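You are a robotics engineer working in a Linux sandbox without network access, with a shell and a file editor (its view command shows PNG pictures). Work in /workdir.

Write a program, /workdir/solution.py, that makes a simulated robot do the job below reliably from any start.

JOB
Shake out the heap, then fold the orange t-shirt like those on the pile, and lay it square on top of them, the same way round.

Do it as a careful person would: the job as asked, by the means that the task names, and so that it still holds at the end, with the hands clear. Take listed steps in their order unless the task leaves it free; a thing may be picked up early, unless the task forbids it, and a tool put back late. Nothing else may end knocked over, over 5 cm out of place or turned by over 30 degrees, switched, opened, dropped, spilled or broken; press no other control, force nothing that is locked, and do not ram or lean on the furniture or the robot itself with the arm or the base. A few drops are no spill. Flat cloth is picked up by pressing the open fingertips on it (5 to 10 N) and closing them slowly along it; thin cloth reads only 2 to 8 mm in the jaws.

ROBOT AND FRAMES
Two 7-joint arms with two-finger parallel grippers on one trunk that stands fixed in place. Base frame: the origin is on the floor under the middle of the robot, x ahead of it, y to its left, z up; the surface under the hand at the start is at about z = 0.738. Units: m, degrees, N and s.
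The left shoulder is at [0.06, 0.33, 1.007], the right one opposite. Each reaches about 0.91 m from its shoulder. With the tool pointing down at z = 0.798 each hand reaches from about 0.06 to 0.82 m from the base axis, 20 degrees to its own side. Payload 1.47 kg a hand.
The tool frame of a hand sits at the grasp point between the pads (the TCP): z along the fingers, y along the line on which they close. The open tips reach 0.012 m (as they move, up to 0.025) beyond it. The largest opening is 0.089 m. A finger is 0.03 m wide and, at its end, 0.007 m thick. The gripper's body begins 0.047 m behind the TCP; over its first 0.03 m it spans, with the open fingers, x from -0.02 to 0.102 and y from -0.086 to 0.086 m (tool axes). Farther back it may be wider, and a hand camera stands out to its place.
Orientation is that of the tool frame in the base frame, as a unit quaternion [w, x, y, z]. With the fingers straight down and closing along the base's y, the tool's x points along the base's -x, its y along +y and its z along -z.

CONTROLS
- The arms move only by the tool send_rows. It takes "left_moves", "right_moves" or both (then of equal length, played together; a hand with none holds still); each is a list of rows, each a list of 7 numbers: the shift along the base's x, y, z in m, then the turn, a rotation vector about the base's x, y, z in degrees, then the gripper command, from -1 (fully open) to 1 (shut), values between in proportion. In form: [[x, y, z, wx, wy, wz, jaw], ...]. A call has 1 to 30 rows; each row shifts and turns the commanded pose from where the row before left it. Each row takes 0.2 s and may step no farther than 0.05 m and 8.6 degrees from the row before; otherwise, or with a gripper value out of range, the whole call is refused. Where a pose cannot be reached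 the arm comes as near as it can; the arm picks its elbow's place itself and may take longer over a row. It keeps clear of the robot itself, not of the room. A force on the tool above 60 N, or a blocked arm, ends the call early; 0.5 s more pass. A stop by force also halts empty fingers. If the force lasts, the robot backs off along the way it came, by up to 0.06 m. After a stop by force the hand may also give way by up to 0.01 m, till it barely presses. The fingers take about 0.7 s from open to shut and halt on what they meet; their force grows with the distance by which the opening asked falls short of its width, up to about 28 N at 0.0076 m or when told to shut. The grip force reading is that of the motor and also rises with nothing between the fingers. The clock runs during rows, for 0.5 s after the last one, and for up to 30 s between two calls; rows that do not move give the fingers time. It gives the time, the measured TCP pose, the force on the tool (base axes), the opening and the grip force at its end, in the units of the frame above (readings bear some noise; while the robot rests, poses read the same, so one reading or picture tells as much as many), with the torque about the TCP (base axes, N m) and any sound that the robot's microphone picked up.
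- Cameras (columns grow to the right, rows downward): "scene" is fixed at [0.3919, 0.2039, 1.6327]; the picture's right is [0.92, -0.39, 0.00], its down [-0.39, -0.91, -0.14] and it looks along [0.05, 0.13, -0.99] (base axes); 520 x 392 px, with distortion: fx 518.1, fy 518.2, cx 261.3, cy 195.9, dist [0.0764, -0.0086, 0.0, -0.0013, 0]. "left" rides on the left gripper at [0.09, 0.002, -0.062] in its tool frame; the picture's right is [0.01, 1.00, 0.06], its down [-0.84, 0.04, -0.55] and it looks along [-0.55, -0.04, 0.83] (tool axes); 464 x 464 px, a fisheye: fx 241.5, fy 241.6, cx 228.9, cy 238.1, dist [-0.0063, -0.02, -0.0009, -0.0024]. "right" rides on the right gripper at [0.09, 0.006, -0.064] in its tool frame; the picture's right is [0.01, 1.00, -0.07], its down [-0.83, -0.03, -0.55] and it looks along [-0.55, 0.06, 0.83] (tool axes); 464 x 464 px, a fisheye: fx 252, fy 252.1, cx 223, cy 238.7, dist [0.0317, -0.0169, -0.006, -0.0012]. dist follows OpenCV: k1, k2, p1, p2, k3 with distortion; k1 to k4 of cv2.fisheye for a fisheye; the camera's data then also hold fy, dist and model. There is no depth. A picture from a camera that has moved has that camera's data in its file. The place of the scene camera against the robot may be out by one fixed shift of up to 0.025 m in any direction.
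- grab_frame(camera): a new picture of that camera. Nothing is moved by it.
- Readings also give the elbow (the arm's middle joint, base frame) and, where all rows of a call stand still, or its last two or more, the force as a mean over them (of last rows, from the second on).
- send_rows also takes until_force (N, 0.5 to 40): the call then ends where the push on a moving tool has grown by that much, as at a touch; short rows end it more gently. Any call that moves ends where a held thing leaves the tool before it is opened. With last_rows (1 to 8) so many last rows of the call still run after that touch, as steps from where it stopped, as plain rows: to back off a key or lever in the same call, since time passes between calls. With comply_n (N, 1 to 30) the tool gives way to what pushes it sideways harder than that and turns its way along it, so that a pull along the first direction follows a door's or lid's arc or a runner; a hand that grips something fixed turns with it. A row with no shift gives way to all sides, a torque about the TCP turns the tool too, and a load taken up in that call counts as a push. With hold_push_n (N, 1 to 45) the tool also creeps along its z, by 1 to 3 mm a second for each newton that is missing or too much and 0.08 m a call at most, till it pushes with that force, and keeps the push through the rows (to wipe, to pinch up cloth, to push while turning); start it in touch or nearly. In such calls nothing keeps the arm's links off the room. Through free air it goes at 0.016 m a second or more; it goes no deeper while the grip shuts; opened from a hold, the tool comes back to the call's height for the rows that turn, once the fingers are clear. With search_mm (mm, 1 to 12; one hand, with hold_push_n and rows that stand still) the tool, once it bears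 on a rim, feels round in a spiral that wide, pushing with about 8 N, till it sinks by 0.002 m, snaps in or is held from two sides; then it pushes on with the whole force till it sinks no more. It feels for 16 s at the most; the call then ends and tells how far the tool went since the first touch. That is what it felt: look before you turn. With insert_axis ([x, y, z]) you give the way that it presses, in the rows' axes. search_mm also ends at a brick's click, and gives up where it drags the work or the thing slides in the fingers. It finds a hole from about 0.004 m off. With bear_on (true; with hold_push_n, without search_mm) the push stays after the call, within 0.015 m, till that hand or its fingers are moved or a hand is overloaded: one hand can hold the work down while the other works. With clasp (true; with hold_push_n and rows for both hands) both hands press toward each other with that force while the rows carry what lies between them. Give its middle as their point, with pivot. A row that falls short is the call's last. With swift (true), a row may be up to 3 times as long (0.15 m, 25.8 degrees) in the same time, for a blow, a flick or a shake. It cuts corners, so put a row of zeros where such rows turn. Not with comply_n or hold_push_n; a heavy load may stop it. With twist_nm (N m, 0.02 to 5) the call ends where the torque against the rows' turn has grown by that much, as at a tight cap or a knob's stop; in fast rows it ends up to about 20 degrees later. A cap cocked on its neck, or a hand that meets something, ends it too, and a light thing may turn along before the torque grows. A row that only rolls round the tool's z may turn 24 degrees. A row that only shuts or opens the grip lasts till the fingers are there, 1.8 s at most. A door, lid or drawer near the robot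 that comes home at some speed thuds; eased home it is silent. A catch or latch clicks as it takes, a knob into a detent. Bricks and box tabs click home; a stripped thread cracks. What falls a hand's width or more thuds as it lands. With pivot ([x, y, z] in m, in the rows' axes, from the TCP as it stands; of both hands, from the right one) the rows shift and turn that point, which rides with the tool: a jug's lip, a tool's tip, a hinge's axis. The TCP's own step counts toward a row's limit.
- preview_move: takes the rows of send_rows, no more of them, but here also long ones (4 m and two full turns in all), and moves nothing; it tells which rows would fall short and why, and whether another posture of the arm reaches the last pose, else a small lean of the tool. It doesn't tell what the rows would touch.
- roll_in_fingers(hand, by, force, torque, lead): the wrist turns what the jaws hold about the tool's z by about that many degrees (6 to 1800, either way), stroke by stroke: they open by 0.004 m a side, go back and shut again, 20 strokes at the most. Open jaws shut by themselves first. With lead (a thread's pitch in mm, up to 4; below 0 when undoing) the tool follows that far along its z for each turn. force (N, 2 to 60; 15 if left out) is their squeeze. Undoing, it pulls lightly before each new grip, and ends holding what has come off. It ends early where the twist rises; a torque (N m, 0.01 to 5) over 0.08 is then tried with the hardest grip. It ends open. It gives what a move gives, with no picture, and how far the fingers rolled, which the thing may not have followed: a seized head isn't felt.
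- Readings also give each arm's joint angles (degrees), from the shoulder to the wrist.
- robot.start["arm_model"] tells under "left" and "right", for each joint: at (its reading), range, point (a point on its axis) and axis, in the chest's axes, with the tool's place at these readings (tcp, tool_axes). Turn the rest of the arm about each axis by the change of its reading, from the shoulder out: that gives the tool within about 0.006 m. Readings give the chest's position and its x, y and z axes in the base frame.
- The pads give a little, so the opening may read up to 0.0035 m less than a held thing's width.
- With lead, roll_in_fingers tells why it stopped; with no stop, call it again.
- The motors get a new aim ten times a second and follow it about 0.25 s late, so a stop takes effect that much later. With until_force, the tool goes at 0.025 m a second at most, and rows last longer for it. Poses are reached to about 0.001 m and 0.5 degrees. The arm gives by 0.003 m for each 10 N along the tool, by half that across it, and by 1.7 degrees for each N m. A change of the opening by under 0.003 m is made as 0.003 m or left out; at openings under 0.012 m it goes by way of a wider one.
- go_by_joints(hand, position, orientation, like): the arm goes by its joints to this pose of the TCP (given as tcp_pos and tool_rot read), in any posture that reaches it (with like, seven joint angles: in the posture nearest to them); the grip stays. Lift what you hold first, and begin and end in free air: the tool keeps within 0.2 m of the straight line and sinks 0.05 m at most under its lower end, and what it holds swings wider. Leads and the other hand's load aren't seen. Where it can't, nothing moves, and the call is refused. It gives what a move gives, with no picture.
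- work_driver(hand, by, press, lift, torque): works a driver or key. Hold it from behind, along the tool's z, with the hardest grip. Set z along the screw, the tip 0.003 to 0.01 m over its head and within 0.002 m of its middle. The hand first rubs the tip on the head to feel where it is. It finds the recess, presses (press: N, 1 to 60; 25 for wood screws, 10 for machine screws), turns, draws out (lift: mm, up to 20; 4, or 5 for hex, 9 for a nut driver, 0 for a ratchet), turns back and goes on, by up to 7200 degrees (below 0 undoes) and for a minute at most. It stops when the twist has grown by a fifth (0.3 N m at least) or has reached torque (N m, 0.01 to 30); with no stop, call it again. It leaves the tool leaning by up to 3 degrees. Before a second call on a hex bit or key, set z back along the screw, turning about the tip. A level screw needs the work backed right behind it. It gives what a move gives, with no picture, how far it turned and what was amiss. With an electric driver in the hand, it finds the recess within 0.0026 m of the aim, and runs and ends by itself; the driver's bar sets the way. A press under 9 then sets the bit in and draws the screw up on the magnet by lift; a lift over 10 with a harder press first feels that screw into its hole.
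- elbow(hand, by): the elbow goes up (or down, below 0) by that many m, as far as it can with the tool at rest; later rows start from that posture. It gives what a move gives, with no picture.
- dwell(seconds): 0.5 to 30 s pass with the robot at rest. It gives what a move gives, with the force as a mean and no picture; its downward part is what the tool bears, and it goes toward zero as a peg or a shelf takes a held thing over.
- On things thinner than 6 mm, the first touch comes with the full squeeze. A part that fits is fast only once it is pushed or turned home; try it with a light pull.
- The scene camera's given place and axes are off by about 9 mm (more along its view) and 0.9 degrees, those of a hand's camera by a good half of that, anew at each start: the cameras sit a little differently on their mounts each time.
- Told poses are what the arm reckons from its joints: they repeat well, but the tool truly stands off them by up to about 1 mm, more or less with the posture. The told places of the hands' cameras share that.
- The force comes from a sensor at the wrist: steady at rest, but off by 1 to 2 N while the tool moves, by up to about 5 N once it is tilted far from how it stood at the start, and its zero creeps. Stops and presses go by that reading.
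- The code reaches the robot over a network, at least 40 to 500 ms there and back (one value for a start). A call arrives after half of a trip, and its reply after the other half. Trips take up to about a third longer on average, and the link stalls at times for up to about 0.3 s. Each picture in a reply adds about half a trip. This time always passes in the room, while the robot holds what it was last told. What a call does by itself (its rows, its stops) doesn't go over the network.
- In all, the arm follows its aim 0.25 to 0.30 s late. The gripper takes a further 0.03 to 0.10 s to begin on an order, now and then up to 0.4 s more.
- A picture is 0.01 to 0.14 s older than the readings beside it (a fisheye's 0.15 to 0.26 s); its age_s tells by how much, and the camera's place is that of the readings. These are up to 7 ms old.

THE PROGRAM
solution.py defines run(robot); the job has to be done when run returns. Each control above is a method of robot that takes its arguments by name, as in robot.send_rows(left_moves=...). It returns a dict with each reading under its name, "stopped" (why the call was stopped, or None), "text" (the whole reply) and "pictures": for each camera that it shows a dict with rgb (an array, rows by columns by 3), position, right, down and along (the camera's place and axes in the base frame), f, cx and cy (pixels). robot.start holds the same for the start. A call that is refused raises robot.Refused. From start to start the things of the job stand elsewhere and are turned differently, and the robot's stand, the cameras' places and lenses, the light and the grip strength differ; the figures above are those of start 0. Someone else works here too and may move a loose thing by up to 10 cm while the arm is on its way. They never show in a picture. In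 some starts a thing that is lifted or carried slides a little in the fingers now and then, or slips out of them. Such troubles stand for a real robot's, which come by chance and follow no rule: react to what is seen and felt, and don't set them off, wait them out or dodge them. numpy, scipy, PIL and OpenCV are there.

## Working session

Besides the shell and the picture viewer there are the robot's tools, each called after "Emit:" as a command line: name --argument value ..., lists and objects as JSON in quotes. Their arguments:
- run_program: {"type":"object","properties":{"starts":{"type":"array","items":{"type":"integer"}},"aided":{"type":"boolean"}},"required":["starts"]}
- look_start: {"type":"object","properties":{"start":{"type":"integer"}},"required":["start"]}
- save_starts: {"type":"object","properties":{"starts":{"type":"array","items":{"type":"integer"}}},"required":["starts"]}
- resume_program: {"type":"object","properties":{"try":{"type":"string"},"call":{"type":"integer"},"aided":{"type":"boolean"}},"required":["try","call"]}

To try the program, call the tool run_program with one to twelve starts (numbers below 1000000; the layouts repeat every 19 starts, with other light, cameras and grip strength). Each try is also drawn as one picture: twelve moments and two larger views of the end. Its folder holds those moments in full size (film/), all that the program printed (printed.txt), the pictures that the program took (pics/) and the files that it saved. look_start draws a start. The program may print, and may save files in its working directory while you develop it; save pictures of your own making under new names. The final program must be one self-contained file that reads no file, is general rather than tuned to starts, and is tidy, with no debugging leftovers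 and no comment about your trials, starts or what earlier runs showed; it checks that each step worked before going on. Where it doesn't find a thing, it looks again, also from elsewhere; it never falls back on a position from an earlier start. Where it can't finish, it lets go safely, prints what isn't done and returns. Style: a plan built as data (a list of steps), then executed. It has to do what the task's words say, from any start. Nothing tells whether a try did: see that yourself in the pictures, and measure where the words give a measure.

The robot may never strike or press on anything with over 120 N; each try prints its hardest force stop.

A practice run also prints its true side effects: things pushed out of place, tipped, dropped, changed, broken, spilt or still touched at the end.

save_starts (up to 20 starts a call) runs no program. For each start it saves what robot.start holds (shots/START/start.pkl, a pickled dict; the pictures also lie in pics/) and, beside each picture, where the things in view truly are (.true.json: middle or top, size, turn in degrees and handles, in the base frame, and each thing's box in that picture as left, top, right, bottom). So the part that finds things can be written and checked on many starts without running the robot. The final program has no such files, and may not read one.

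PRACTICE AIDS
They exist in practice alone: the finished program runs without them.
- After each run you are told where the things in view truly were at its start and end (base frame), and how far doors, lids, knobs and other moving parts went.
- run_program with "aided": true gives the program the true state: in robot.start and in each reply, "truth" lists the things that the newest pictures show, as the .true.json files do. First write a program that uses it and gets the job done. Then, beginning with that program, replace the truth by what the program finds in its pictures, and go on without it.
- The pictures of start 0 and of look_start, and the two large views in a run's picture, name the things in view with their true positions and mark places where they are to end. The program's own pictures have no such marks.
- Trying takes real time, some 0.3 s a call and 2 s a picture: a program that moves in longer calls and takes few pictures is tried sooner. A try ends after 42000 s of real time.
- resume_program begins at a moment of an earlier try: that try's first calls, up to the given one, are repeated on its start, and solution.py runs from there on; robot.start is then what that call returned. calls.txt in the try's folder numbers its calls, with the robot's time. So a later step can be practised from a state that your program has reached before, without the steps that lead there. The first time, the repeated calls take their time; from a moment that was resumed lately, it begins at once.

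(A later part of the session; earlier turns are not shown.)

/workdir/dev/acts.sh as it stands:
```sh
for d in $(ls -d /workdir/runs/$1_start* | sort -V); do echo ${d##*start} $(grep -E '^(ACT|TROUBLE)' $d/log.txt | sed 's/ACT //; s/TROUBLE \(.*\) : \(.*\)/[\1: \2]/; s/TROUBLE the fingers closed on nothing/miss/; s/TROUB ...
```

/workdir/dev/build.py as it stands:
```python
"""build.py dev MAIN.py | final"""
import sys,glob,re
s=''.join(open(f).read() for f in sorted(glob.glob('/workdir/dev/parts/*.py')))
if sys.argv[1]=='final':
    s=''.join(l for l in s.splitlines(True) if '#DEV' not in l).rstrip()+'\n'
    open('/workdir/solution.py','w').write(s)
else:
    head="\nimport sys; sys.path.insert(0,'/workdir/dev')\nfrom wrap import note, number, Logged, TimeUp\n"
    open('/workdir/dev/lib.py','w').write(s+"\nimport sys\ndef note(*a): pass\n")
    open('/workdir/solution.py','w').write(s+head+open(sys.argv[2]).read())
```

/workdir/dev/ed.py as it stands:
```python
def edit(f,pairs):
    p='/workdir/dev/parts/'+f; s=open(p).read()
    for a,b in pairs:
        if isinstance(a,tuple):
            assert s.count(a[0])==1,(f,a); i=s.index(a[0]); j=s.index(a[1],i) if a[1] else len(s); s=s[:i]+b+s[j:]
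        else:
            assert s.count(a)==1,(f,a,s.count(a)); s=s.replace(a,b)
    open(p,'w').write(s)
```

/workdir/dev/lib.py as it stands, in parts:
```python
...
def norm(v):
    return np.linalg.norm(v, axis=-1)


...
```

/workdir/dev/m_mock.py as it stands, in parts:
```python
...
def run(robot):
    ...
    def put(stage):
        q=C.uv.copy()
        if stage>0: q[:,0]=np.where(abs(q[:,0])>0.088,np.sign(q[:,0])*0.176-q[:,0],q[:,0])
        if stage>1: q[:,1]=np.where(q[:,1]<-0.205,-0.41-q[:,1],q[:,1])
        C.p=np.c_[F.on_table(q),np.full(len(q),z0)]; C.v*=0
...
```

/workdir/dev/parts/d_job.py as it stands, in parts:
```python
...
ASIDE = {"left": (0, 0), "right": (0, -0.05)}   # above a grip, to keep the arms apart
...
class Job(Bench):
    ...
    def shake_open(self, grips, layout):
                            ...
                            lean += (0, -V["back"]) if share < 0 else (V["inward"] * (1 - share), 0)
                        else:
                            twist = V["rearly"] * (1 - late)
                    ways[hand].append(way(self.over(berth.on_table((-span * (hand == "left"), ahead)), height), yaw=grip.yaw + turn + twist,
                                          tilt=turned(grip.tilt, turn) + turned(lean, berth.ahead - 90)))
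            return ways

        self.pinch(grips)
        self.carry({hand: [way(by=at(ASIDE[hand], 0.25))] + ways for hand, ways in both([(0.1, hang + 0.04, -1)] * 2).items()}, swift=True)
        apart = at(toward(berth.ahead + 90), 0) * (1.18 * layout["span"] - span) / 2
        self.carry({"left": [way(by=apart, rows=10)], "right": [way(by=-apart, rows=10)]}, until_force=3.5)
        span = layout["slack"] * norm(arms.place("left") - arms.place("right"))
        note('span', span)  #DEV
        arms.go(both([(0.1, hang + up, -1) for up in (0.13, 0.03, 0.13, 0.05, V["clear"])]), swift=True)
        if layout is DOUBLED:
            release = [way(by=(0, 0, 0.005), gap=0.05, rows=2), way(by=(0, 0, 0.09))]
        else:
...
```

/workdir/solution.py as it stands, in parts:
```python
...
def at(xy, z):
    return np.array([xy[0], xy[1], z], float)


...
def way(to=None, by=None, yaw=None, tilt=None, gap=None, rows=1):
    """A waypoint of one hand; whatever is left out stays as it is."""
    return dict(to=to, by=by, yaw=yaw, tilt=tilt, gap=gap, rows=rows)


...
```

```bash
cd /workdir && sed -i 's/q=C.uv.copy()/q=C.uv*[-1,1]/' dev/m_mock.py && python dev/build.py dev dev/m_mock.py; (python dev/mock2.py 15) 2>&1 | head -8 > /tmp/a.txt & (python dev/mock2.py 3 2>&1 | head -8 > /tmp/b.txt); wait; cut -c1-220 /tmp/a.txt /tmp/b.txt; grep -hE 'shake_open|two_grips' /tmp/runs/x_start15/log.txt | cut -c1-260; grep -c . /tmp/runs/x_start15/log.txt; grep -c 'shoot real [0-9]*$' /tmp/runs/x_start{15,3}/log.txt
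```

```text
None
shoulders None
sleeve None
sleeve None
sleeve None
fold in one corner of the hem the hem's corner did not stay folded in
fold in one side and its sleeve the side did not stay folded in
fold in the other corner of the hem the hem's corner did not stay folded in
None
shoulders None
sleeve None
sleeve None
sleeve None
fold in one corner of the hem the hem's corner did not stay folded in
fold in one side and its sleeve the side did not stay folded in
fold in the other corner of the hem the hem's corner did not stay folded in
two_grips 0.1222 0.1815 True 65.3388
[32] attempt/<lambda>/shake_open/pinch real 0 t=43.0  l:[0.4542, 0.6697, 0.9085] F[0, 0, 0] w0.04 q[-24, 13, -18, 111, 5, 56, 20]
[33] attempt/<lambda>/shake_open/pinch real 0 t=45.0  r:[0.3397, 0.3703, 0.9085] F[0, 0, 0] w0.04 q[48, 45, 28, 78, -31, 34, 18]
[34] attempt/<lambda>/shake_open/pinch real 0 t=46.4  l:[0.4541, 0.6697, 0.7865] F[0, 0, 0] w0.04 q[-26, 25, -15, 117, 10, 39, 17] r:[0.3397, 0.4203, 0.7865] F[0, 0, 0] w0.04 q[57, 66, 22, 58, -34, 31, 19]
[35] attempt/<lambda>/shake_open/pinch real 0 t=47.8 force l:[0.4542, 0.6697, 0.7745] F[0, 0, 0] w0.04 q[-26, 27, -15, 117, 11, 38, 16]
[36] attempt/<lambda>/shake_open/pinch real 0 t=49.0 force r:[0.3397, 0.4202, 0.7787] F[0, 0, 0] w0.04 q[57, 67, 22, 58, -35, 30, 19]
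[37] attempt/<lambda>/shake_open/pinch real 0 t=51.0  l:[0.4723, 0.6611, 0.7745] F[0, 0, 0] w0.004 q[-25, 28, -14, 115, 11, 39, 18] r:[0.3582, 0.4128, 0.7787] F[0, 0, 0] w0.004 q[55, 67, 23, 58, -34, 30, 17]
[38] attempt/<lambda>/shake_open/carry real 0 t=52.8  l:[0.5518, 0.6062, 1.1545] F[0, 0, 0] w0.004 q[-13, 23, -12, 58, -16, 99, 3] r:[0.4407, 0.3678, 1.1545] F[0, 0, 0] w0.004 q[40, 41, 38, 58, -29, 41, -19]
[39] attempt/<lambda>/shake_open/carry real 0 t=55.2 force l:[0.5632, 0.6306, 1.1545] F[0, 0, 0] w0.004 q[-14, 23, -12, 59, -16, 94, 3] r:[0.4293, 0.3433, 1.1545] F[0, 0, 0] w0.004 q[38, 38, 39, 58, -27, 50, -21]
[40] attempt/<lambda>/shake_open real 0 t=57.0  l:[0.5713, 0.6479, 1.1695] F[0, 0, 0] w0.004 q[-15, 23, -13, 59, -17, 90, 2] r:[0.4406, 0.3678, 1.1695] F[0, 0, 0] w0.004 q[40, 40, 38, 57, -30, 41, -19]
[41] attempt/<lambda>/shake_open/carry real 1 t=63.8  l:[0.4593, 0.7001, 0.7945] F[0, 0, 0] w0.028 q[-44, 26, -6, 116, 44, 40, 5] r:[0.3287, 0.42, 0.7945] F[0, 0, 0] w0.028 q[71, 60, 0, 67, -51, 21, 47]
[42] attempt/<lambda>/shake_open/carry real 0 t=65.2  l:[0.4435, 0.7074, 0.8865] F[0, 0, 0] w0.028 q[-44, 15, -10, 115, 36, 51, 13] r:[0.3128, 0.4273, 0.8865] F[0, 0, 0] w0.028 q[71, 51, 5, 68, -47, 30, 40]
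[43] attempt/<lambda>/shake_open/park real 0 t=67.2  l:[0.4199, 0.55, 1.28] F[0, 0, 0] w0.028 q[-32, -5, -3, 71, 6, 105, -33] r:[0.36, -0.3999, 1.05] F[0, 0, 0] w0.028 q[25, -39, -27, 133, -17, 83, 5]
217
/tmp/runs/x_start15/log.txt:31
/tmp/runs/x_start3/log.txt:29
```

```bash
cd /workdir && python - <<'E'
import sys; sys.path.insert(0,'dev')
from ed import edit
edit('d_job.py',[("way(by=at(ASIDE[hand], 0.25))","way(by=(0, -0.04, 0.25))")])
E
python dev/build.py dev dev/m_full.py && python -c "import ast;ast.parse(open('solution.py').read())"
```

```text
(no output)
```

Emit:
run_program --starts '[60,61,62,63,64,65,66,68,72,74,77,91]' --aided true

```text
start 60: the program ran to its end; ended at 928 s after 463 calls; force stops 0; side effects: none; picture: runs/013_start60/film.png
truly, at the start (base frame, m): orange t-shirt middle [0.424, 0.315, 0.768], its own corners (two of the hem, then the upper outer ends) [[0.399, 0.257, 0.734], [0.407, 0.298, 0.734], [0.48, 0.309, 0.734], [0.466, 0.228, 0.734]], the middle of its top edge [0.431, 0.382, 0.734], 19% lying open; folded orange t-shirt middle [0.409, 0.03, 0.762]; folded orange t-shirt middle [0.414, 0.036, 0.743]
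truly, at the end (base frame, m): orange t-shirt middle [0.396, 0.027, 0.774], its own corners (two of the hem, then the upper outer ends) [[0.5, 0.03, 0.784], [0.49, 0.002, 0.778], [0.42, 0.086, 0.769], [0.405, -0.038, 0.781]], the middle of its top edge [0.492, 0.051, 0.78], 24% lying open
The shirt lies folded on the pile.

start 61: the program ran to its end; ended at 832 s after 447 calls; force stops 0; side effects: none; picture: runs/013_start61/film.png
truly, at the start (base frame, m): orange t-shirt middle [0.437, 0.426, 0.769], its own corners (two of the hem, then the upper outer ends) [[0.447, 0.373, 0.74], [0.42, 0.418, 0.74], [0.44, 0.478, 0.739], [0.518, 0.372, 0.739]], the middle of its top edge [0.443, 0.486, 0.764], 19% lying open; folded orange t-shirt middle [0.418, 0.063, 0.768]; folded orange t-shirt middle [0.422, 0.07, 0.748]
truly, at the end (base frame, m): orange t-shirt middle [0.414, 0.054, 0.78], its own corners (two of the hem, then the upper outer ends) [[0.502, 0.078, 0.794], [0.508, 0.058, 0.792], [0.424, 0.099, 0.775], [0.438, 0.021, 0.78]], the middle of its top edge [0.503, 0.051, 0.794], 25% lying open
The shirt lies folded on the pile.

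start 62: the program ran to its end; ended at 768 s after 423 calls; force stops 0; side effects: none; picture: runs/013_start62/film.png
truly, at the start (base frame, m): orange t-shirt middle [0.474, 0.322, 0.775], its own corners (two of the hem, then the upper outer ends) [[0.482, 0.288, 0.741], [0.505, 0.311, 0.741], [0.534, 0.381, 0.74], [0.551, 0.248, 0.744]], the middle of its top edge [0.456, 0.385, 0.745], 17% lying open; folded orange t-shirt middle [0.401, -0.004, 0.769]; folded orange t-shirt middle [0.406, 0.003, 0.749]
truly, at the end (base frame, m): orange t-shirt middle [0.396, -0.002, 0.78], its own corners (two of the hem, then the upper outer ends) [[0.489, -0.005, 0.782], [0.491, -0.013, 0.787], [0.411, 0.039, 0.78], [0.398, -0.013, 0.783]], the middle of its top edge [0.505, -0.017, 0.789], 25% lying open
The shirt lies folded on the pile.

start 63: the program ran to its end; ended at 841 s after 433 calls; force stops 0; side effects: none; picture: runs/013_start63/film.png
truly, at the start (base frame, m): orange t-shirt middle [0.537, 0.315, 0.775], its own corners (two of the hem, then the upper outer ends) [[0.586, 0.234, 0.744], [0.558, 0.271, 0.744], [0.558, 0.392, 0.743], [0.588, 0.269, 0.773]], the middle of its top edge [0.53, 0.364, 0.759], 17% lying open; folded orange t-shirt middle [0.588, 0.031, 0.772]; folded orange t-shirt middle [0.588, 0.039, 0.752]
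truly, at the end (base frame, m): orange t-shirt middle [0.575, 0.021, 0.787], its own corners (two of the hem, then the upper outer ends) [[0.645, 0.068, 0.779], [0.598, 0.032, 0.772], [0.589, 0.067, 0.793], [0.631, 0.008, 0.783]], the middle of its top edge [0.671, 0.087, 0.785], 26% lying open
The shirt lies folded on the pile.

start 64: the program ran to its end; ended at 846 s after 454 calls; force stops 0; side effects: none; picture: runs/013_start64/film.png
truly, at the start (base frame, m): orange t-shirt middle [0.449, 0.378, 0.774], its own corners (two of the hem, then the upper outer ends) [[0.528, 0.385, 0.743], [0.456, 0.374, 0.743], [0.397, 0.475, 0.743], [0.505, 0.303, 0.743]], the middle of its top edge [0.365, 0.398, 0.747], 20% lying open; folded orange t-shirt middle [0.47, -0.006, 0.772]; folded orange t-shirt middle [0.476, 0.0, 0.752]
truly, at the end (base frame, m): orange t-shirt middle [0.415, 0.417, 0.757], its own corners (two of the hem, then the upper outer ends) [[0.385, 0.605, 0.745], [0.417, 0.622, 0.751], [0.408, 0.504, 0.744], [0.398, 0.293, 0.748]], the middle of its top edge [0.458, 0.327, 0.748], 32% lying open
EXC TimeUp()

start 65: the program ran to its end; ended at 839 s after 449 calls; force stops 0; side effects: none; picture: runs/013_start65/film.png
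truly, at the start (base frame, m): orange t-shirt middle [0.486, 0.363, 0.772], its own corners (two of the hem, then the upper outer ends) [[0.56, 0.378, 0.745], [0.492, 0.387, 0.745], [0.406, 0.407, 0.789], [0.538, 0.294, 0.744]], the middle of its top edge [0.397, 0.407, 0.749], 19% lying open; folded orange t-shirt middle [0.492, 0.043, 0.773]; folded orange t-shirt middle [0.499, 0.047, 0.753]
truly, at the end (base frame, m): orange t-shirt middle [0.402, 0.397, 0.763], its own corners (two of the hem, then the upper outer ends) [[0.449, 0.591, 0.753], [0.375, 0.591, 0.754], [0.394, 0.427, 0.744], [0.383, 0.294, 0.754]], the middle of its top edge [0.428, 0.339, 0.751], 28% lying open
EXC TimeUp()

start 66: the program ran to its end; ended at 876 s after 416 calls; force stops 0; side effects: none; picture: runs/013_start66/film.png
truly, at the start (base frame, m): orange t-shirt middle [0.486, 0.336, 0.774], its own corners (two of the hem, then the upper outer ends) [[0.565, 0.334, 0.743], [0.493, 0.331, 0.743], [0.446, 0.439, 0.743], [0.533, 0.255, 0.743]], the middle of its top edge [0.405, 0.366, 0.747], 20% lying open; folded orange t-shirt middle [0.439, 0.03, 0.771]; folded orange t-shirt middle [0.446, 0.034, 0.752]
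truly, at the end (base frame, m): orange t-shirt middle [0.437, 0.027, 0.783], its own corners (two of the hem, then the upper outer ends) [[0.538, 0.011, 0.783], [0.506, -0.009, 0.79], [0.465, 0.045, 0.783], [0.457, 0.011, 0.797]], the middle of its top edge [0.541, 0.008, 0.784], 25% lying open
The shirt lies folded on the pile.

start 68: the program ran to its end; ended at 794 s after 416 calls; force stops 0; side effects: shop tee is still touched; picture: runs/013_start68/film.png
truly, at the start (base frame, m): orange t-shirt middle [0.446, 0.392, 0.782], its own corners (two of the hem, then the upper outer ends) [[0.507, 0.387, 0.751], [0.458, 0.381, 0.751], [0.395, 0.421, 0.75], [0.504, 0.309, 0.75]], the middle of its top edge [0.397, 0.373, 0.751], 18% lying open; folded orange t-shirt middle [0.504, 0.153, 0.779]; folded orange t-shirt middle [0.509, 0.159, 0.759]
truly, at the end (base frame, m): orange t-shirt middle [0.387, 0.492, 0.756], its own corners (two of the hem, then the upper outer ends) [[0.301, 0.773, 0.755], [0.529, 0.643, 0.751], [0.495, 0.295, 0.761], [0.498, 0.493, 0.75]], the middle of its top edge [0.32, 0.305, 0.751], 57% lying open; folded orange t-shirt middle [0.509, 0.159, 0.759]; folded orange t-shirt middle [0.504, 0.153, 0.778]
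EXC TimeUp()

start 72: the program ran to its end; ended at 793 s after 420 calls; force stops 0; side effects: shop tee is still touched; picture: runs/013_start72/film.png
truly, at the start (base frame, m): orange t-shirt middle [0.455, 0.41, 0.783], its own corners (two of the hem, then the upper outer ends) [[0.46, 0.34, 0.751], [0.467, 0.38, 0.751], [0.39, 0.461, 0.751], [0.563, 0.403, 0.751]], the middle of its top edge [0.421, 0.462, 0.766], 20% lying open; folded orange t-shirt middle [0.417, 0.167, 0.779]; folded orange t-shirt middle [0.424, 0.172, 0.76]
truly, at the end (base frame, m): orange t-shirt middle [0.478, 0.543, 0.999], its own corners (two of the hem, then the upper outer ends) [[0.553, 0.805, 1.111], [0.496, 0.581, 0.908], [0.411, 0.281, 1.096], [0.49, 0.663, 0.811]], the middle of its top edge [0.45, 0.418, 0.889], 14% lying open; folded orange t-shirt middle [0.417, 0.167, 0.779]; folded orange t-shirt middle [0.424, 0.172, 0.76]
EXC TimeUp()

start 74: the program ran to its end; ended at 747 s after 330 calls; force stops 0; side effects: none; picture: runs/013_start74/film.png
truly, at the start (base frame, m): orange t-shirt middle [0.458, 0.369, 0.769], its own corners (two of the hem, then the upper outer ends) [[0.526, 0.393, 0.74], [0.465, 0.396, 0.761], [0.397, 0.442, 0.739], [0.541, 0.306, 0.739]], the middle of its top edge [0.394, 0.385, 0.742], 18% lying open; folded orange t-shirt middle [0.501, 0.125, 0.767]; folded orange t-shirt middle [0.507, 0.131, 0.748]
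truly, at the end (base frame, m): orange t-shirt middle [0.55, 0.445, 0.742], its own corners (two of the hem, then the upper outer ends) [[0.815, 0.527, 0.74], [0.707, 0.241, 0.741], [0.392, 0.257, 0.739], [0.528, 0.638, 0.739]], the middle of its top edge [0.368, 0.509, 0.74], 93% lying open; folded orange t-shirt middle [0.501, 0.125, 0.767]; folded orange t-shirt middle [0.507, 0.131, 0.747]
EXC TimeUp()

start 77: the program ran to its end; ended at 948 s after 462 calls; force stops 0; side effects: none; picture: runs/013_start77/film.png
truly, at the start (base frame, m): orange t-shirt middle [0.48, 0.391, 0.784], its own corners (two of the hem, then the upper outer ends) [[0.473, 0.347, 0.751], [0.453, 0.398, 0.751], [0.471, 0.507, 0.75], [0.537, 0.351, 0.75]], the middle of its top edge [0.481, 0.421, 0.806], 19% lying open; folded orange t-shirt middle [0.44, 0.143, 0.779]; folded orange t-shirt middle [0.445, 0.149, 0.759]
truly, at the end (base frame, m): orange t-shirt middle [0.422, 0.403, 0.771], its own corners (two of the hem, then the upper outer ends) [[0.455, 0.613, 0.762], [0.459, 0.528, 0.751], [0.443, 0.357, 0.768], [0.408, 0.314, 0.788]], the middle of its top edge [0.457, 0.396, 0.757], 23% lying open
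EXC TimeUp()

start 91: the program ran to its end; ended at 946 s after 449 calls; force stops 0; side effects: none; picture: runs/013_start91/film.png
truly, at the start (base frame, m): orange t-shirt middle [0.455, 0.41, 0.783], its own corners (two of the hem, then the upper outer ends) [[0.46, 0.34, 0.751], [0.467, 0.38, 0.751], [0.39, 0.461, 0.751], [0.563, 0.403, 0.751]], the middle of its top edge [0.421, 0.462, 0.766], 20% lying open; folded orange t-shirt middle [0.417, 0.167, 0.779]; folded orange t-shirt middle [0.424, 0.172, 0.76]
truly, at the end (base frame, m): orange t-shirt middle [0.403, 0.164, 0.79], its own corners (two of the hem, then the upper outer ends) [[0.493, 0.147, 0.794], [0.482, 0.14, 0.794], [0.427, 0.195, 0.789], [0.404, 0.119, 0.791]], the middle of its top edge [0.508, 0.149, 0.797], 27% lying open
The shirt lies folded on the pile.
```

```bash
cd /workdir && bash dev/acts.sh 013 | cut -c1-700; python dev/t_fin.py 013
```

```text
60 R B B C R B C S C B C S C S B C S C S B C S B C S S C S
61 R B B L B R B C S C S C C TROUBLE an arm was stopped on its way B C S C S B C S C C C TROUBLE an arm was stopped on its way
62 R B R B L R B R B C R B C S C S C S C S C S C S S
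63 R R B B L R B L R B R B C C S C S C B C S C B C S
64 R B C S C C S C C B C C C C B C C S C C C B C S [see that it lies neatly on the pile: the shirt stands out over the pile]
65 R B L B R B C S B C S C S B C B C S C S B C S C S S [see that it lies neatly on the pile: the shirt stands out over the pile]
66 R B C S C TROUBLE an arm was stopped on its way S C S C TROUBLE an arm was stopped on its way S B C S C S C TROUBLE an arm was stopped on its way S C S B C S C S
68 R R B R B L B R B C S C S C S C S R B C S C B C S [bring it within reach of both hands: the folded shirt is not of the pile's size and shape] R B B
72 R R B B C miss B C S C B C S C S B C S B C R B B C S [bring it within reach of both hands: the folded shirt is not of the pile's size and shape] R B B
74 R B R B C S B B R B L B R B C S B C B C R B B R B C
77 R B C S C C TROUBLE an arm was stopped on its way B C S C S C S C B C S C S B C S C S [see that it lies neatly on the pile: the shirt stands out over the pile]
91 R B R B B C S C B C S B C S C B C S C B C S S C
60 450 square_up   off [ 0 10] -0.5 size [164 202] h 73 neck [-25  94] | pile [ 4 -7] 1.0 [186 203] 38 | seen [-5  3 -3 -7] print 51 [  6 -46]
60 452 check_stack off [ 0 10] -0.5 size [164 202] h 73 neck [-25  94] | pile [ 4 -7] 1.0 [186 203] 38 | seen [-3  3 -3 -7] print 51 [  7 -46]
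60 462 extras      off [ 0 10] -0.5 size [163 203] h 66 neck [-24  94] | pile [ 5 -8] 1.5 [187 204] 38 | seen [-3  3 -5 -7] print 49 [ 11 -47]
61 415 square_up   off [15 12] -2.0 size [184 185] h 73 neck [42 93] | pile [ 4 -8] 0.6 [187 205] 37 | seen [21  2 -6 -5] print 63 [ 14 -40]
61 422 square_up   off [13 11] 0.2 size [186 185] h 72 neck [30 95] | pile [ 4 -8] 0.6 [186 204] 37 | seen [17  2 -6 -6] print 61 [ 11 -41]
61 429 square_up   off [13 11] 0.2 size [185 185] h 72 neck [31 97] | pile [ 3 -8] 0.6 [185 204] 37 | seen [15  2 -5 -6] print 60 [  9 -41]
61 436 check_stack off [13 11] 0.2 size [185 185] h 72 neck [30 98] | pile [ 3 -8] 0.6 [185 204] 37 | seen [16  2 -6 -5] print 62 [ 10 -42]
61 446 extras      off [12  9] 0.8 size [184 188] h 72 neck [28 93] | pile [ 4 -8] 0.7 [186 204] 37 | seen [15  1 -6 -6] print 61 [ 11 -45]
62 396 square_up   off [-2 15] -3.7 size [168 196] h 67 neck [ 23 116] | pile [ 5 -6] 1.8 [187 203] 38 | seen [ 7 12  4 -7] print 62 [  3 -26]
62 403 square_up   off [-5 12] -3.4 size [167 195] h 67 neck [ 21 114] | pile [ 5 -7] 1.8 [187 202] 37 | seen [ 5 10  5 -8] print 60 [  2 -29]
62 410 square_up   off [-5 10] -3.0 size [167 189] h 67 neck [ 19 113] | pile [ 5 -7] 1.8 [187 200] 37 | seen [ 3  9  6 -6] print 60 [  1 -31]
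62 412 check_stack off [-5 10] -3.0 size [167 189] h 67 neck [ 19 113] | pile [ 5 -7] 1.8 [187 200] 37 | seen [ 3 11  6 -8] print 60 [  1 -30]
62 422 extras      off [-6 11] -2.6 size [167 192] h 66 neck [ 19 114] | pile [ 4 -8] 1.4 [186 200] 37 | seen [ 3 11  6 -7] print 57 [ -2 -31]
63 406 square_up   off [-9 11] 7.7 size [191 187] h 85 neck [ -2 105] | pile [12  0] 0.8 [161 227] 41 | seen [10 15 -6  5] print 66 [ 12 -16]
63 413 square_up   off [ 0 18] 10.2 size [201 182] h 83 neck [  5 110] | pile [ 6 -8] 1.1 [186 200] 41 | seen [11 10 -6  7] print 66 [ 12 -21]
63 420 square_up   off [ 0 19] 10.8 size [200 185] h 83 neck [  4 111] | pile [ 6 -8] 0.8 [186 199] 41 | seen [10 12 -5  7] print 65 [ 12 -20]
63 422 check_stack off [ 0 19] 10.8 size [200 185] h 83 neck [  4 111] | pile [ 6 -8] 0.8 [186 199] 41 | seen [ 9 12 -4  6] print 65 [ 11 -20]
63 432 extras      off [ 1 18] 11.4 size [202 183] h 73 neck [  5 112] | pile [ 6 -8] 1.1 [185 200] 39 | seen [11 12 -6  9] print 65 [ 14 -20]
64 433 square_up   off [24  4] -7.9 size [228 175] h 71 neck [92 66] | pile [ 4 -8] -7.5 [187 221] 38 | seen [45  7 -5  2] print 66 [ 33 -48]
64 435 check_stack off [24  4] -7.9 size [228 175] h 71 neck [92 66] | pile [ 4 -8] -7.5 [187 221] 38 | seen [45  7 -5  2] print 66 [ 33 -48]
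65 421 square_up   off [20 15] 19.7 size [172 218] h 66 neck [  6 120] | pile [ 5 -8] -5.4 [185 218] 39 | seen [36 23 -4 14] print 67 [ 26 -18]
65 428 square_up   off [13 12] 15.1 size [159 222] h 73 neck [  3 113] | pile [ 3 -9] -6.2 [185 220] 39 | seen [15 17 -4 14] print 61 [  8 -21]
65 430 check_stack off [13 12] 15.1 size [159 222] h 73 neck [  3 113] | pile [ 3 -9] -6.2 [185 220] 39 | seen [15 17 -4 14] print 61 [  9 -21]
66 395 square_up   off [ 0 16] 8.5 size [170 198] h 64 neck [ -8 118] | pile [ 4 -7] -6.5 [185 219] 39 | seen [ 5 11  0 -7] print 66 [ -2 -24]
66 402 square_up   off [ 0 15] 9.0 size [170 195] h 64 neck [ -8 115] | pile [ 4 -9] -6.3 [184 217] 39 | seen [ 5  7  0 -6] print 64 [ -3 -28]
66 404 check_stack off [ 0 15] 9.0 size [170 195] h 64 neck [ -8 115] | pile [ 4 -9] -6.3 [184 217] 39 | seen [ 5  7  0 -6] print 64 [ -3 -28]
66 415 extras      off [ 5 21] 9.1 size [168 206] h 66 neck [ -9 116] | pile [ 4 -8] -6.2 [185 220] 38 | seen [ 5  9 -1 -6] print 60 [  0 -28]
77 422 square_up   off [-14  32] -5.3 size [187 211] h 75 neck [-28 116] | pile [ 3 -8] -0.3 [188 204] 37 | seen [ 7 37 16 -5] print 53 [-12   8]
77 429 square_up   off [-13  20] 2.7 size [165 232] h 75 neck [-22  95] | pile [  3 -10] -0.3 [186 202] 38 | seen [ 8 19 16  4] print 50 [-15 -14]
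77 436 square_up   off [-14  19] 4.2 size [165 233] h 74 neck [-20  87] | pile [  3 -10] 0.0 [187 203] 38 | seen [ 7 15 16  4] print 48 [-15 -18]
77 443 check_stack off [-14  20] 3.9 size [164 233] h 74 neck [-20  87] | pile [  3 -10] 0.1 [187 203] 38 | seen [ 7 13 16  4] print 45 [-10 -17]
91 417 square_up   off [5 6] 8.0 size [174 197] h 63 neck [ -5 109] | pile [ 3 -7] -5.3 [186 218] 38 | seen [15  7  0 -4] print 64 [  0 -35]
91 424 square_up   off [4 6] 8.5 size [173 199] h 63 neck [ -6 110] | pile [ 2 -7] -5.6 [185 217] 38 | seen [12  6  2 -3] print 62 [ -4 -35]
91 431 square_up   off [4 6] 8.2 size [174 198] h 63 neck [ -7 110] | pile [ 3 -7] -5.3 [186 217] 38 | seen [13  6  1 -3] print 62 [ -3 -36]
91 438 check_stack off [4 6] 8.3 size [174 199] h 63 neck [ -7 110] | pile [ 3 -7] -5.3 [186 217] 38 | seen [13  6  2 -3] print 63 [ -3 -36]
91 448 extras      off [2 2] 9.2 size [176 193] h 62 neck [ -7 104] | pile [ 3 -8] -5.4 [184 217] 38 | seen [14  2  2  0] print 64 [ -3 -40]
```

```bash
cd /workdir && cat > dev/t_var.py <<'E'
"""t_var.py RUNS: effect of the lay-down's variants"""
import re,glob,sys,numpy as np
np.set_printoptions(precision=2,suppress=True,linewidth=200)
def get(t):
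    own=np.array(eval(re.search(r'own (\[\[.*?\]\])',t)[1]))[:,:2]; neck=np.array(eval(re.search(r'neck (\[.*?\])',t)[1]))[:2]
    d=np.linalg.norm(own-neck,axis=1); h=np.argsort(-own[:2,1]); s=2+np.argsort(-own[2:,1])
    m=re.search(r'SHORT \[(.*?)\] \[(.*?)\]',t); seen=np.array((m[2]+' '+m[1]).split(),float) if m else np.full(4,0.099)
    return (1000*np.r_[d[s],d[h]]).astype(int),float(t.split()[1]),(1000*seen).astype(int)
C=[];S=[]
for f in sorted(sum([glob.glob(f'runs/{r}_start*/log.txt') for r in sys.argv[1:] if r[0]!='-'],[])):
    parts=open(f).read().split('   TRUTH look')
    for a,b in zip(parts[1:],parts[2:]):
        m=re.search(r'ACT (\w)',a); v=re.search(r'VARIANT (.*)',a)
        if not m or not v or 'fold_corner' in a: continue
        row=(f[9:16],eval(v[1]),get(a),get(b),'TROUBLE' in a)
        if m[1]=='C': C.append(row)
        if m[1]=='S': S.append(row)
if '-v' in sys.argv:
    for r in C: print(r[0],*r[1].values(),'|',r[2][0],r[2][1],'->',*r[3],'!'*r[4])
print(len(C),'lay-downs')
for k in C[0][1]:
    vals=sorted({str(r[1][k]) for r in C})
    if len(vals)<2 or k in('fix','slide'): continue
    for x in vals:
        R=[r for r in C if str(r[1][k])==x]; D=np.array([r[3][0] for r in R]); E=np.array([r[3][2] for r in R])
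        print('%7s %6s n=%2d'%(k,x,len(R)),'mean',D.mean(0).round(),'good',(D>[238,238,405,405]).mean(0),'open %.3f'%np.mean([r[3][1] for r in R]),'seen',np.median(E,0))
for x in sorted({r[1]['fix'] for r in S}):
    print('fix',x,end=': ')
    for r in S:
        if r[1]['fix']==x: k=np.argmax(r[2][2][:2]); print('%s%d>%d(%d>%d)%s'%('LR'[k],r[2][0][k],r[3][0][k],r[2][2][k],r[3][2][k],'!'*r[4]),end=' ')
    print()
E
python dev/t_var.py 013 -v
```

```text
start60 35 35 25 25 0 0.055 1 1 2 0 | [264 182 432 169] 0.59 -> [248 219 448 440] 0.93 [15 29  0  1] 
start60 0 35 0 25 0 0.055 0 1 1 0 | [257 257 456 167] 0.67 -> [239 195 447 432] 0.91 [12 37  2  6] 
start60 35 0 0 25 0 0.03 0 1 1 0 | [240 220 446 429] 0.92 -> [252 251 449 432] 0.96 [6 6 1 4] 
start60 35 0 25 25 0 0.03 0 1 0 0 | [263 227 447 167] 0.64 -> [212 230 418 422] 0.9 [40 30  6  5] 
start60 35 0 25 25 25 0.03 1 1 1 0 | [221 230 418 421] 0.9 -> [236 243 441 427] 0.92 [12 31  0  6] 
start60 35 0 0 0 0 0.055 1 1 0 0 | [260 233 451 175] 0.65 -> [234 227 442 415] 0.89 [24 27  0  6] 
start60 0 0 25 0 0 0.03 0 1 1 0 | [234 231 442 415] 0.9 -> [240 244 450 429] 0.93 [21 15  0  8] 
start60 0 0 25 25 0 0.03 1 1 2 0 | [260 226 455 176] 0.65 -> [185 212 345 334] 0.83 [40 21  3  1] 
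start60 35 0 25 25 25 0.055 0 1 2 0 | [260 230 446 168] 0.63 -> [194 250 439 427] 0.92 [44 21  1  3] 
start60 0 0 0 0 25 0.03 0 1 2 0 | [206 253 436 420] 0.92 -> [223 254 443 432] 0.92 [27 20  0  3] 
start61 35 0 0 25 25 0.055 1 1 1 1 | [264 224 452 188] 0.71 -> [220 252 442 424] 0.9 [34  8  2  0] 
start61 0 0 0 25 25 0.03 1 1 0 1 | [235 252 438 422] 0.91 -> [226 259 416 433] 0.94 [21  1 16  0] 
start61 35 0 25 25 0 0.055 0 1 1 1 | [238 260 418 430] 0.94 -> [250 252 446 435] 0.97 [8 1 5 1] 
start61 0 0 25 0 0 0.055 0 1 2 1 | [250 252 446 435] 0.97 -> [255 254 450 432] 0.96 [9 8 0 7] !
start61 0 0 0 0 0 0.055 0 1 1 1 | [261 243 458 172] 0.66 -> [228 234 428 411] 0.88 [21 13  2 13] 
start61 0 35 0 25 25 0.055 0 1 1 1 | [237 239 426 406] 0.89 -> [249 247 441 427] 0.93 [ 8 33  3  7] 
start61 0 35 25 0 0 0.055 0 1 2 1 | [259 171 434 165] 0.63 -> [246 229 442 423] 0.92 [ 5 29  1  8] 
start61 35 0 25 25 0 0.055 0 1 0 1 | [251 233 432 417] 0.92 -> [251 250 436 431] 0.96 [5 9 1 2] 
start61 35 0 0 0 25 0.03 0 1 0 1 | [251 250 436 431] 0.96 -> [247 255 435 437] 0.96 [12  9  2  4] 
start61 0 0 25 25 25 0.055 1 1 1 1 | [247 255 435 437] 0.96 -> [252 251 436 434] 0.97 [7 8 0 0] !
start62 0 35 0 0 0 0.055 1 1 0 0 | [260 220 438 153] 0.63 -> [194 228 398 388] 0.88 [29 27  0  8] 
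start62 0 35 25 0 0 0.055 1 1 1 0 | [259 212 450 185] 0.62 -> [226 238 448 428] 0.91 [20 43  0 13] 
start62 35 0 0 25 25 0.055 1 1 1 0 | [227 238 448 426] 0.93 -> [213 244 445 429] 0.93 [27 18  0  5] 
start62 0 35 0 0 25 0.03 1 1 2 0 | [215 247 442 428] 0.94 -> [230 233 452 435] 0.93 [23 30  0  7] 
start62 35 35 25 0 0 0.055 1 1 1 0 | [230 233 452 435] 0.95 -> [224 245 440 429] 0.94 [22 11  1  2] 
start62 0 35 25 0 0 0.055 1 1 1 0 | [238 247 446 430] 0.95 -> [226 249 444 435] 0.95 [30  3  1  0] 
start62 0 0 25 25 25 0.03 1 1 0 0 | [235 249 445 436] 0.96 -> [215 248 443 438] 0.95 [28  7  4  1] 
start63 0 0 25 0 25 0.03 0 1 0 1 | [264 228 408 143] 0.58 -> [191 237 409 386] 0.81 [43 23  0 12] 
start63 35 35 0 0 0 0.055 0 1 0 1 | [191 237 409 386] 0.81 -> [242 241 422 402] 0.86 [13 29  0  7] 
start63 35 0 25 0 25 0.055 1 1 1 1 | [242 241 423 403] 0.87 -> [203 244 437 415] 0.9 [33 17  0  6] 
start63 35 35 25 25 0 0.055 0 1 1 1 | [211 245 437 413] 0.9 -> [232 245 436 418] 0.91 [20 14  0  5] 
start63 0 0 25 0 25 0.03 1 1 2 1 | [262 231 435 167] 0.63 -> [235 250 434 413] 0.9 [23 22  0  2] 
start63 35 0 0 0 25 0.03 0 1 1 1 | [245 251 434 411] 0.91 -> [250 247 441 416] 0.9 [11 17  0  4] 
start63 0 35 0 0 25 0.055 1 1 0 1 | [261 222 439 172] 0.62 -> [242 244 438 409] 0.89 [20 25  0  7] 
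start64 35 35 25 25 0 0.03 0 1 0 0 | [260 249 448 179] 0.71 -> [223 242 445 427] 0.91 [35 11  1  2] 
start64 35 0 25 0 25 0.03 0 1 1 0 | [240 242 443 427] 0.92 -> [243 249 443 434] 0.94 [16  9  0  1] 
start64 35 35 0 0 0 0.055 0 1 1 0 | [243 249 443 434] 0.94 -> [241 250 448 440] 0.95 [24  5  1  1] 
start64 35 35 0 25 0 0.055 1 1 0 0 | [242 251 447 439] 0.96 -> [250 250 445 444] 0.96 [11  6  0  1] 
start64 0 35 25 0 0 0.03 0 1 0 0 | [250 250 445 444] 0.96 -> [246 252 442 443] 0.95 [7 5 1 2] 
start64 0 35 25 0 25 0.055 1 1 1 0 | [259 235 444 159] 0.62 -> [243 245 447 430] 0.92 [16 13  1  2] 
start64 0 0 0 0 0 0.055 1 1 2 0 | [243 245 447 430] 0.92 -> [248 248 449 435] 0.93 [12  7  2  1] 
start64 35 0 0 25 25 0.03 0 1 1 0 | [248 248 449 435] 0.93 -> [251 248 451 442] 0.95 [13  9  0  1] 
start64 0 0 25 0 25 0.055 0 1 0 0 | [251 248 451 442] 0.95 -> [247 250 450 443] 0.97 [7 4 0 3] 
start64 35 35 25 25 0 0.055 1 1 2 0 | [261 245 450 162] 0.64 -> [248 244 446 432] 0.93 [16 10  0  1] 
start64 35 0 25 25 25 0.055 1 1 0 0 | [248 244 446 432] 0.93 -> [237 248 446 438] 0.94 [30  5  2  1] 
start64 35 35 0 0 0 0.055 1 1 2 0 | [244 248 447 438] 0.95 -> [249 245 451 441] 0.96 [7 6 0 0] 
start64 0 35 0 0 0 0.03 0 1 1 0 | [249 245 451 441] 0.96 -> [251 248 394 442] 0.94 [ 6  4 25  0] 
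start64 0 0 0 0 0 0.055 1 1 2 0 | [251 248 394 442] 0.94 -> [248 249 452 443] 0.97 [11  7  1  1] 
start64 0 35 0 0 0 0.055 0 1 1 0 | [262 220 447 165] 0.63 -> [239 244 450 427] 0.92 [27  7  0  1] 
start65 35 35 0 25 0 0.03 1 1 0 1 | [263 217 452 177] 0.63 -> [231 245 450 431] 0.9 [57 38  0  6] 
start65 35 35 0 0 0 0.055 1 1 0 1 | [258 161 452 159] 0.65 -> [205 168 438 422] 0.87 [30 51  1  5] 
start65 0 0 25 0 0 0.055 0 1 0 1 | [205 154 438 422] 0.87 -> [202 229 437 428] 0.89 [29 19  0  1] 
start65 35 0 0 0 25 0.055 0 1 1 1 | [262 204 441 162] 0.65 -> [222 188 357 320] 0.79 [21 24  0  0] 
start65 0 0 0 0 0 0.03 1 1 1 1 | [261 206 437 173] 0.63 -> [227 209 436 422] 0.9 [23 30  0  3] 
start65 0 0 25 25 25 0.03 0 1 0 1 | [227 205 436 422] 0.9 -> [253 237 442 439] 0.94 [ 5 22  1  3] 
start65 0 0 25 25 25 0.03 0 1 1 1 | [261 212 459 165] 0.64 -> [236 234 443 424] 0.92 [23 25  1  6] 
start65 35 0 0 25 0 0.055 0 1 2 1 | [237 240 442 423] 0.92 -> [223 256 445 444] 0.97 [35 11  4  3] 
start66 35 35 0 25 25 0.03 1 1 1 0 | [264 248 458 186] 0.7 -> [212 218 437 440] 0.9 [45 31  5  0] 
start66 35 0 0 25 25 0.055 0 1 1 0 | [214 219 435 438] 0.91 -> [222 254 437 439] 0.93 [25  6  2  1] !
start66 35 0 25 0 25 0.03 0 1 0 0 | [229 255 440 441] 0.94 -> [225 255 437 436] 0.94 [28  4  2  0] 
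start66 35 35 0 25 25 0.055 0 1 1 0 | [225 256 442 437] 0.96 -> [246 241 440 440] 0.94 [10 24  0  0] !
start66 0 35 25 25 0 0.055 0 1 1 0 | [263 224 443 162] 0.63 -> [226 218 439 409] 0.9 [27 30  2 13] 
start66 35 0 25 0 0 0.055 0 1 0 0 | [229 233 436 405] 0.92 -> [231 225 445 426] 0.92 [21 28  3  4] 
start66 35 0 25 0 25 0.055 0 1 1 0 | [233 227 445 424] 0.93 -> [212 238 440 429] 0.93 [34 22  0  2] !
start66 0 0 0 0 25 0.055 0 1 1 0 | [235 242 444 429] 0.94 -> [224 239 424 421] 0.92 [25 14  4  5] 
start66 35 0 0 0 0 0.03 1 1 2 0 | [262 226 438 159] 0.63 -> [209 244 443 428] 0.91 [40 13  3  4] 
start66 0 35 25 0 25 0.03 0 1 2 0 | [235 245 440 426] 0.92 -> [210 242 436 427] 0.92 [25 15  5  1] 
start68 35 35 0 0 0 0.03 0 1 1 0 | [266 214 449 163] 0.64 -> [237 240 448 427] 0.93 [19 35  0  1] 
start68 0 0 25 25 0 0.055 1 1 2 0 | [238 240 448 427] 0.94 -> [233 239 447 441] 0.96 [18 28  0  2] 
start68 35 35 25 0 0 0.03 0 1 0 0 | [236 241 447 438] 0.96 -> [244 240 445 446] 0.97 [22 18  1  3] 
start68 0 35 0 25 0 0.055 0 1 0 0 | [252 240 445 446] 0.97 -> [205 245 449 450] 0.95 [53 15  1  0] 
start68 35 0 25 0 25 0.03 1 1 0 0 | [265 205 451 176] 0.62 -> [245 236 452 431] 0.95 [14 26  0  6] 
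start68 35 0 0 25 0 0.03 1 1 0 0 | [244 208 452 430] 0.95 -> [256 237 449 435] 0.97 [ 6 10  0  2] 
start68 0 0 0 0 0 0.03 0 1 1 0 | [263 230 454 171] 0.65 -> [228 202 366 341] 0.85 [21 24  0  3] 
start72 0 35 25 0 0 0.055 1 1 0 0 | [267 195 441 172] 0.6 -> [262 203 428 160] 0.57 [ 35   0 209   1] !
start72 0 35 0 0 0 0.055 0 1 1 0 | [267 210 451 168] 0.61 -> [217 228 437 372] 0.88 [32 44  2 37] 
start72 0 35 25 0 0 0.055 0 1 1 0 | [217 237 436 370] 0.89 -> [247 243 447 429] 0.94 [17 19  0  6] 
start72 0 0 25 0 0 0.03 0 1 0 0 | [263 229 455 173] 0.65 -> [226 242 450 423] 0.88 [24 48  2  3] 
start72 0 35 25 25 0 0.03 1 1 1 0 | [228 249 449 421] 0.91 -> [226 239 445 427] 0.92 [26 12  1  3] 
start72 35 0 0 0 25 0.055 0 1 1 0 | [264 213 452 169] 0.63 -> [238 193 351 330] 0.82 [ 8 60  1  0] 
start72 0 35 25 0 0 0.03 1 1 1 0 | [265 202 447 176] 0.61 -> [230 191 350 259] 0.74 [10 59  5 16] 
start72 0 0 25 25 0 0.03 1 1 0 0 | [264 191 448 167] 0.61 -> [238 229 443 425] 0.91 [19 51  0  3] 
start74 0 35 25 25 0 0.03 1 1 1 0 | [266 211 437 183] 0.63 -> [181 220 424 403] 0.85 [29 52  0  8] 
start74 0 35 25 0 25 0.03 1 1 2 0 | [262 211 461 172] 0.63 -> [234 249 452 436] 0.93 [24 17  1  6] 
start74 0 35 0 25 0 0.03 1 1 0 0 | [261 221 445 170] 0.63 -> [212 198 363 333] 0.82 [26 36  1  7] 
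start74 0 35 25 0 25 0.03 1 1 1 0 | [261 197 439 178] 0.61 -> [222 187 353 320] 0.8 [20 28  0 15] 
start77 0 35 25 25 25 0.03 1 1 0 1 | [261 223 424 153] 0.59 -> [212 242 435 409] 0.91 [30 19  3  7] 
start77 35 0 0 25 25 0.055 1 1 1 1 | [235 244 433 409] 0.91 -> [251 248 444 435] 0.95 [19  3  8  0] 
start77 35 0 25 0 25 0.055 0 1 2 1 | [251 248 444 435] 0.95 -> [247 248 432 428] 0.94 [10 12  0  2] !
start77 0 0 0 0 0 0.03 1 1 0 1 | [263 238 457 168] 0.64 -> [210 256 443 414] 0.92 [39 15  1 11] 
start77 0 0 25 0 25 0.03 0 1 0 1 | [235 257 442 413] 0.93 -> [168 258 439 438] 0.93 [57  2  7  3] 
start77 0 35 0 0 25 0.055 1 1 2 1 | [177 258 439 437] 0.94 -> [233 260 436 435] 0.93 [38  9  6  2] 
start77 35 0 25 25 0 0.03 0 1 1 1 | [239 261 436 436] 0.94 -> [241 256 426 424] 0.93 [10 11  0  3] 
start77 0 0 25 25 0 0.03 0 1 0 1 | [262 239 449 165] 0.64 -> [213 253 438 433] 0.92 [40 26  0  3] 
start77 35 35 25 0 25 0.055 1 1 0 1 | [232 251 436 432] 0.93 -> [198 257 438 442] 0.94 [41  0 10  0] 
start77 0 35 25 0 25 0.055 0 1 1 1 | [260 229 447 171] 0.64 -> [212 254 444 430] 0.93 [43 15  5  1] 
start77 35 35 25 25 0 0.055 0 1 1 1 | [219 254 445 430] 0.93 -> [222 258 437 429] 0.93 [28  3  2  0] 
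start91 0 0 0 25 0 0.03 0 1 2 1 | [264 189 444 166] 0.59 -> [201 242 401 356] 0.85 [45 24  2 26] 
start91 0 35 0 0 25 0.055 1 1 0 1 | [207 242 399 355] 0.85 -> [249 248 442 429] 0.94 [17  9  1  2] 
start91 0 0 25 0 0 0.055 0 1 1 1 | [260 233 447 173] 0.65 -> [233 252 446 422] 0.93 [27 15  1  9] 
start91 0 35 25 25 0 0.055 0 1 0 1 | [264 222 451 176] 0.64 -> [239 244 447 424] 0.91 [18 38  1  4] 
start91 35 35 25 25 25 0.055 0 1 2 1 | [240 251 446 421] 0.93 -> [247 248 448 426] 0.96 [16 11  3  7] 
start91 0 35 25 0 25 0.055 1 1 0 1 | [264 195 447 169] 0.63 -> [229 245 442 430] 0.92 [33 29  1  2] 
start91 0 35 25 0 0 0.055 0 1 1 1 | [242 245 443 431] 0.93 -> [243 256 441 430] 0.96 [13  4  0  4] 
start91 35 0 25 0 0 0.03 1 1 0 1 | [263 235 453 169] 0.65 -> [232 239 446 432] 0.91 [30 48  0  1] 
start91 35 35 25 25 0 0.055 0 1 0 1 | [239 247 444 432] 0.94 -> [246 250 445 436] 0.94 [ 6 22  0  5] 
106 lay-downs
 inward      0 n=58 mean [228. 238. 431. 411.] good [0.34 0.64 0.86 0.81] open 0.904 seen [23. 19.  1.  3.]
 inward     35 n=48 mean [233. 241. 438. 427.] good [0.46 0.77 0.96 0.94] open 0.926 seen [20.5 12.5  0.5  2. ]
  early      0 n=56 mean [229. 241. 433. 421.] good [0.34 0.7  0.91 0.89] open 0.919 seen [22. 15.  1.  3.]
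  early     35 n=50 mean [231. 236. 435. 415.] good [0.46 0.7  0.9  0.84] open 0.908 seen [22.  18.5  1.   3. ]
    end      0 n=45 mean [232. 237. 431. 418.] good [0.42 0.69 0.84 0.82] open 0.913 seen [21. 15.  1.  3.]
    end     25 n=61 mean [229. 241. 436. 418.] good [0.38 0.7  0.95 0.9 ] open 0.914 seen [22. 17.  1.  3.]
   back      0 n=61 mean [230. 238. 433. 413.] good [0.39 0.67 0.89 0.84] open 0.906 seen [22. 17.  1.  3.]
   back     25 n=45 mean [230. 241. 436. 425.] good [0.4  0.73 0.93 0.91] open 0.924 seen [21. 18.  1.  3.]
 rearly      0 n=61 mean [231. 236. 435. 415.] good [0.43 0.64 0.89 0.84] open 0.910 seen [21. 18.  1.  3.]
 rearly     25 n=45 mean [229. 243. 434. 422.] good [0.36 0.78 0.93 0.91] open 0.919 seen [23. 17.  1.  2.]
  clear   0.03 n=46 mean [226. 238. 429. 415.] good [0.28 0.65 0.85 0.83] open 0.908 seen [23.  20.5  1.   3. ]
  clear  0.055 n=60 mean [233. 240. 438. 420.] good [0.48 0.73 0.95 0.9 ] open 0.919 seen [20.5 14.   1.   2. ]
   drag      0 n=58 mean [232. 241. 435. 422.] good [0.48 0.74 0.91 0.88] open 0.921 seen [21. 15.  1.  3.]
   drag      1 n=48 mean [229. 236. 434. 413.] good [0.29 0.65 0.9  0.85] open 0.906 seen [23.5 17.5  1.   2. ]
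fix 0: R195>220(37>27) R227>231(27>12) L240>244(21>8) L185>216(40>19) L223>234(27>17) R238>238(43>7) R233>233(30>4) L224>238(22>8) L218>226(28>20) L239>247(27>6) L231>246(57>8) L223>224(35>28) L222>229(25>16) L225>225(28>26) L212>235(34>30) L210>223(25>16) R240>240(35>1) R239>241(28>11) R228>237(44>13) R242>249(48>6) L212>235(30>9) L210>235(39>10) L168>177(57>55) L212>219(43>18) L201>207(45>43) R244>251(38>5) L229>242(33>15) L232>239(34>28) 
fix 1: L212>221(40>25) R243>250(31>6) L194>207(44>40) L207>206(40>36) L220>235(34>19) L226>238(21>8) L228>237(21>12) L213>215(27>28) L226>235(30>21) L215>218(28>28) R241>241(29>16) L203>211(33>29) L235>245(23>13) L223>240(35>13) L241>242(24>4) L237>244(30>5) R168>154(51>61) R234>240(25>12) L224>234(28>11) L212>214(45>40) R225>227(28>17) L209>235(40>20) L244>252(22>13) R202>214(24>8) L226>235(26>14) R229>241(51>11) L233>239(38>19) L213>232(40>13) L233>248(27>9) R239>244(48>7) 
fix 2: R247>244(33>38) R229>233(29>13) R244>249(25>6) L202>208(29>23) R209>205(30>30) R237>244(22>9) R241>245(24>11) R218>233(30>18) L224>229(25>18) L205>189(53>77) R236>208(26>43) R193>215(60>8) R220>192(52>69) L234>238(24>19) L198>169(41>61) L222>231(28>15) 
```

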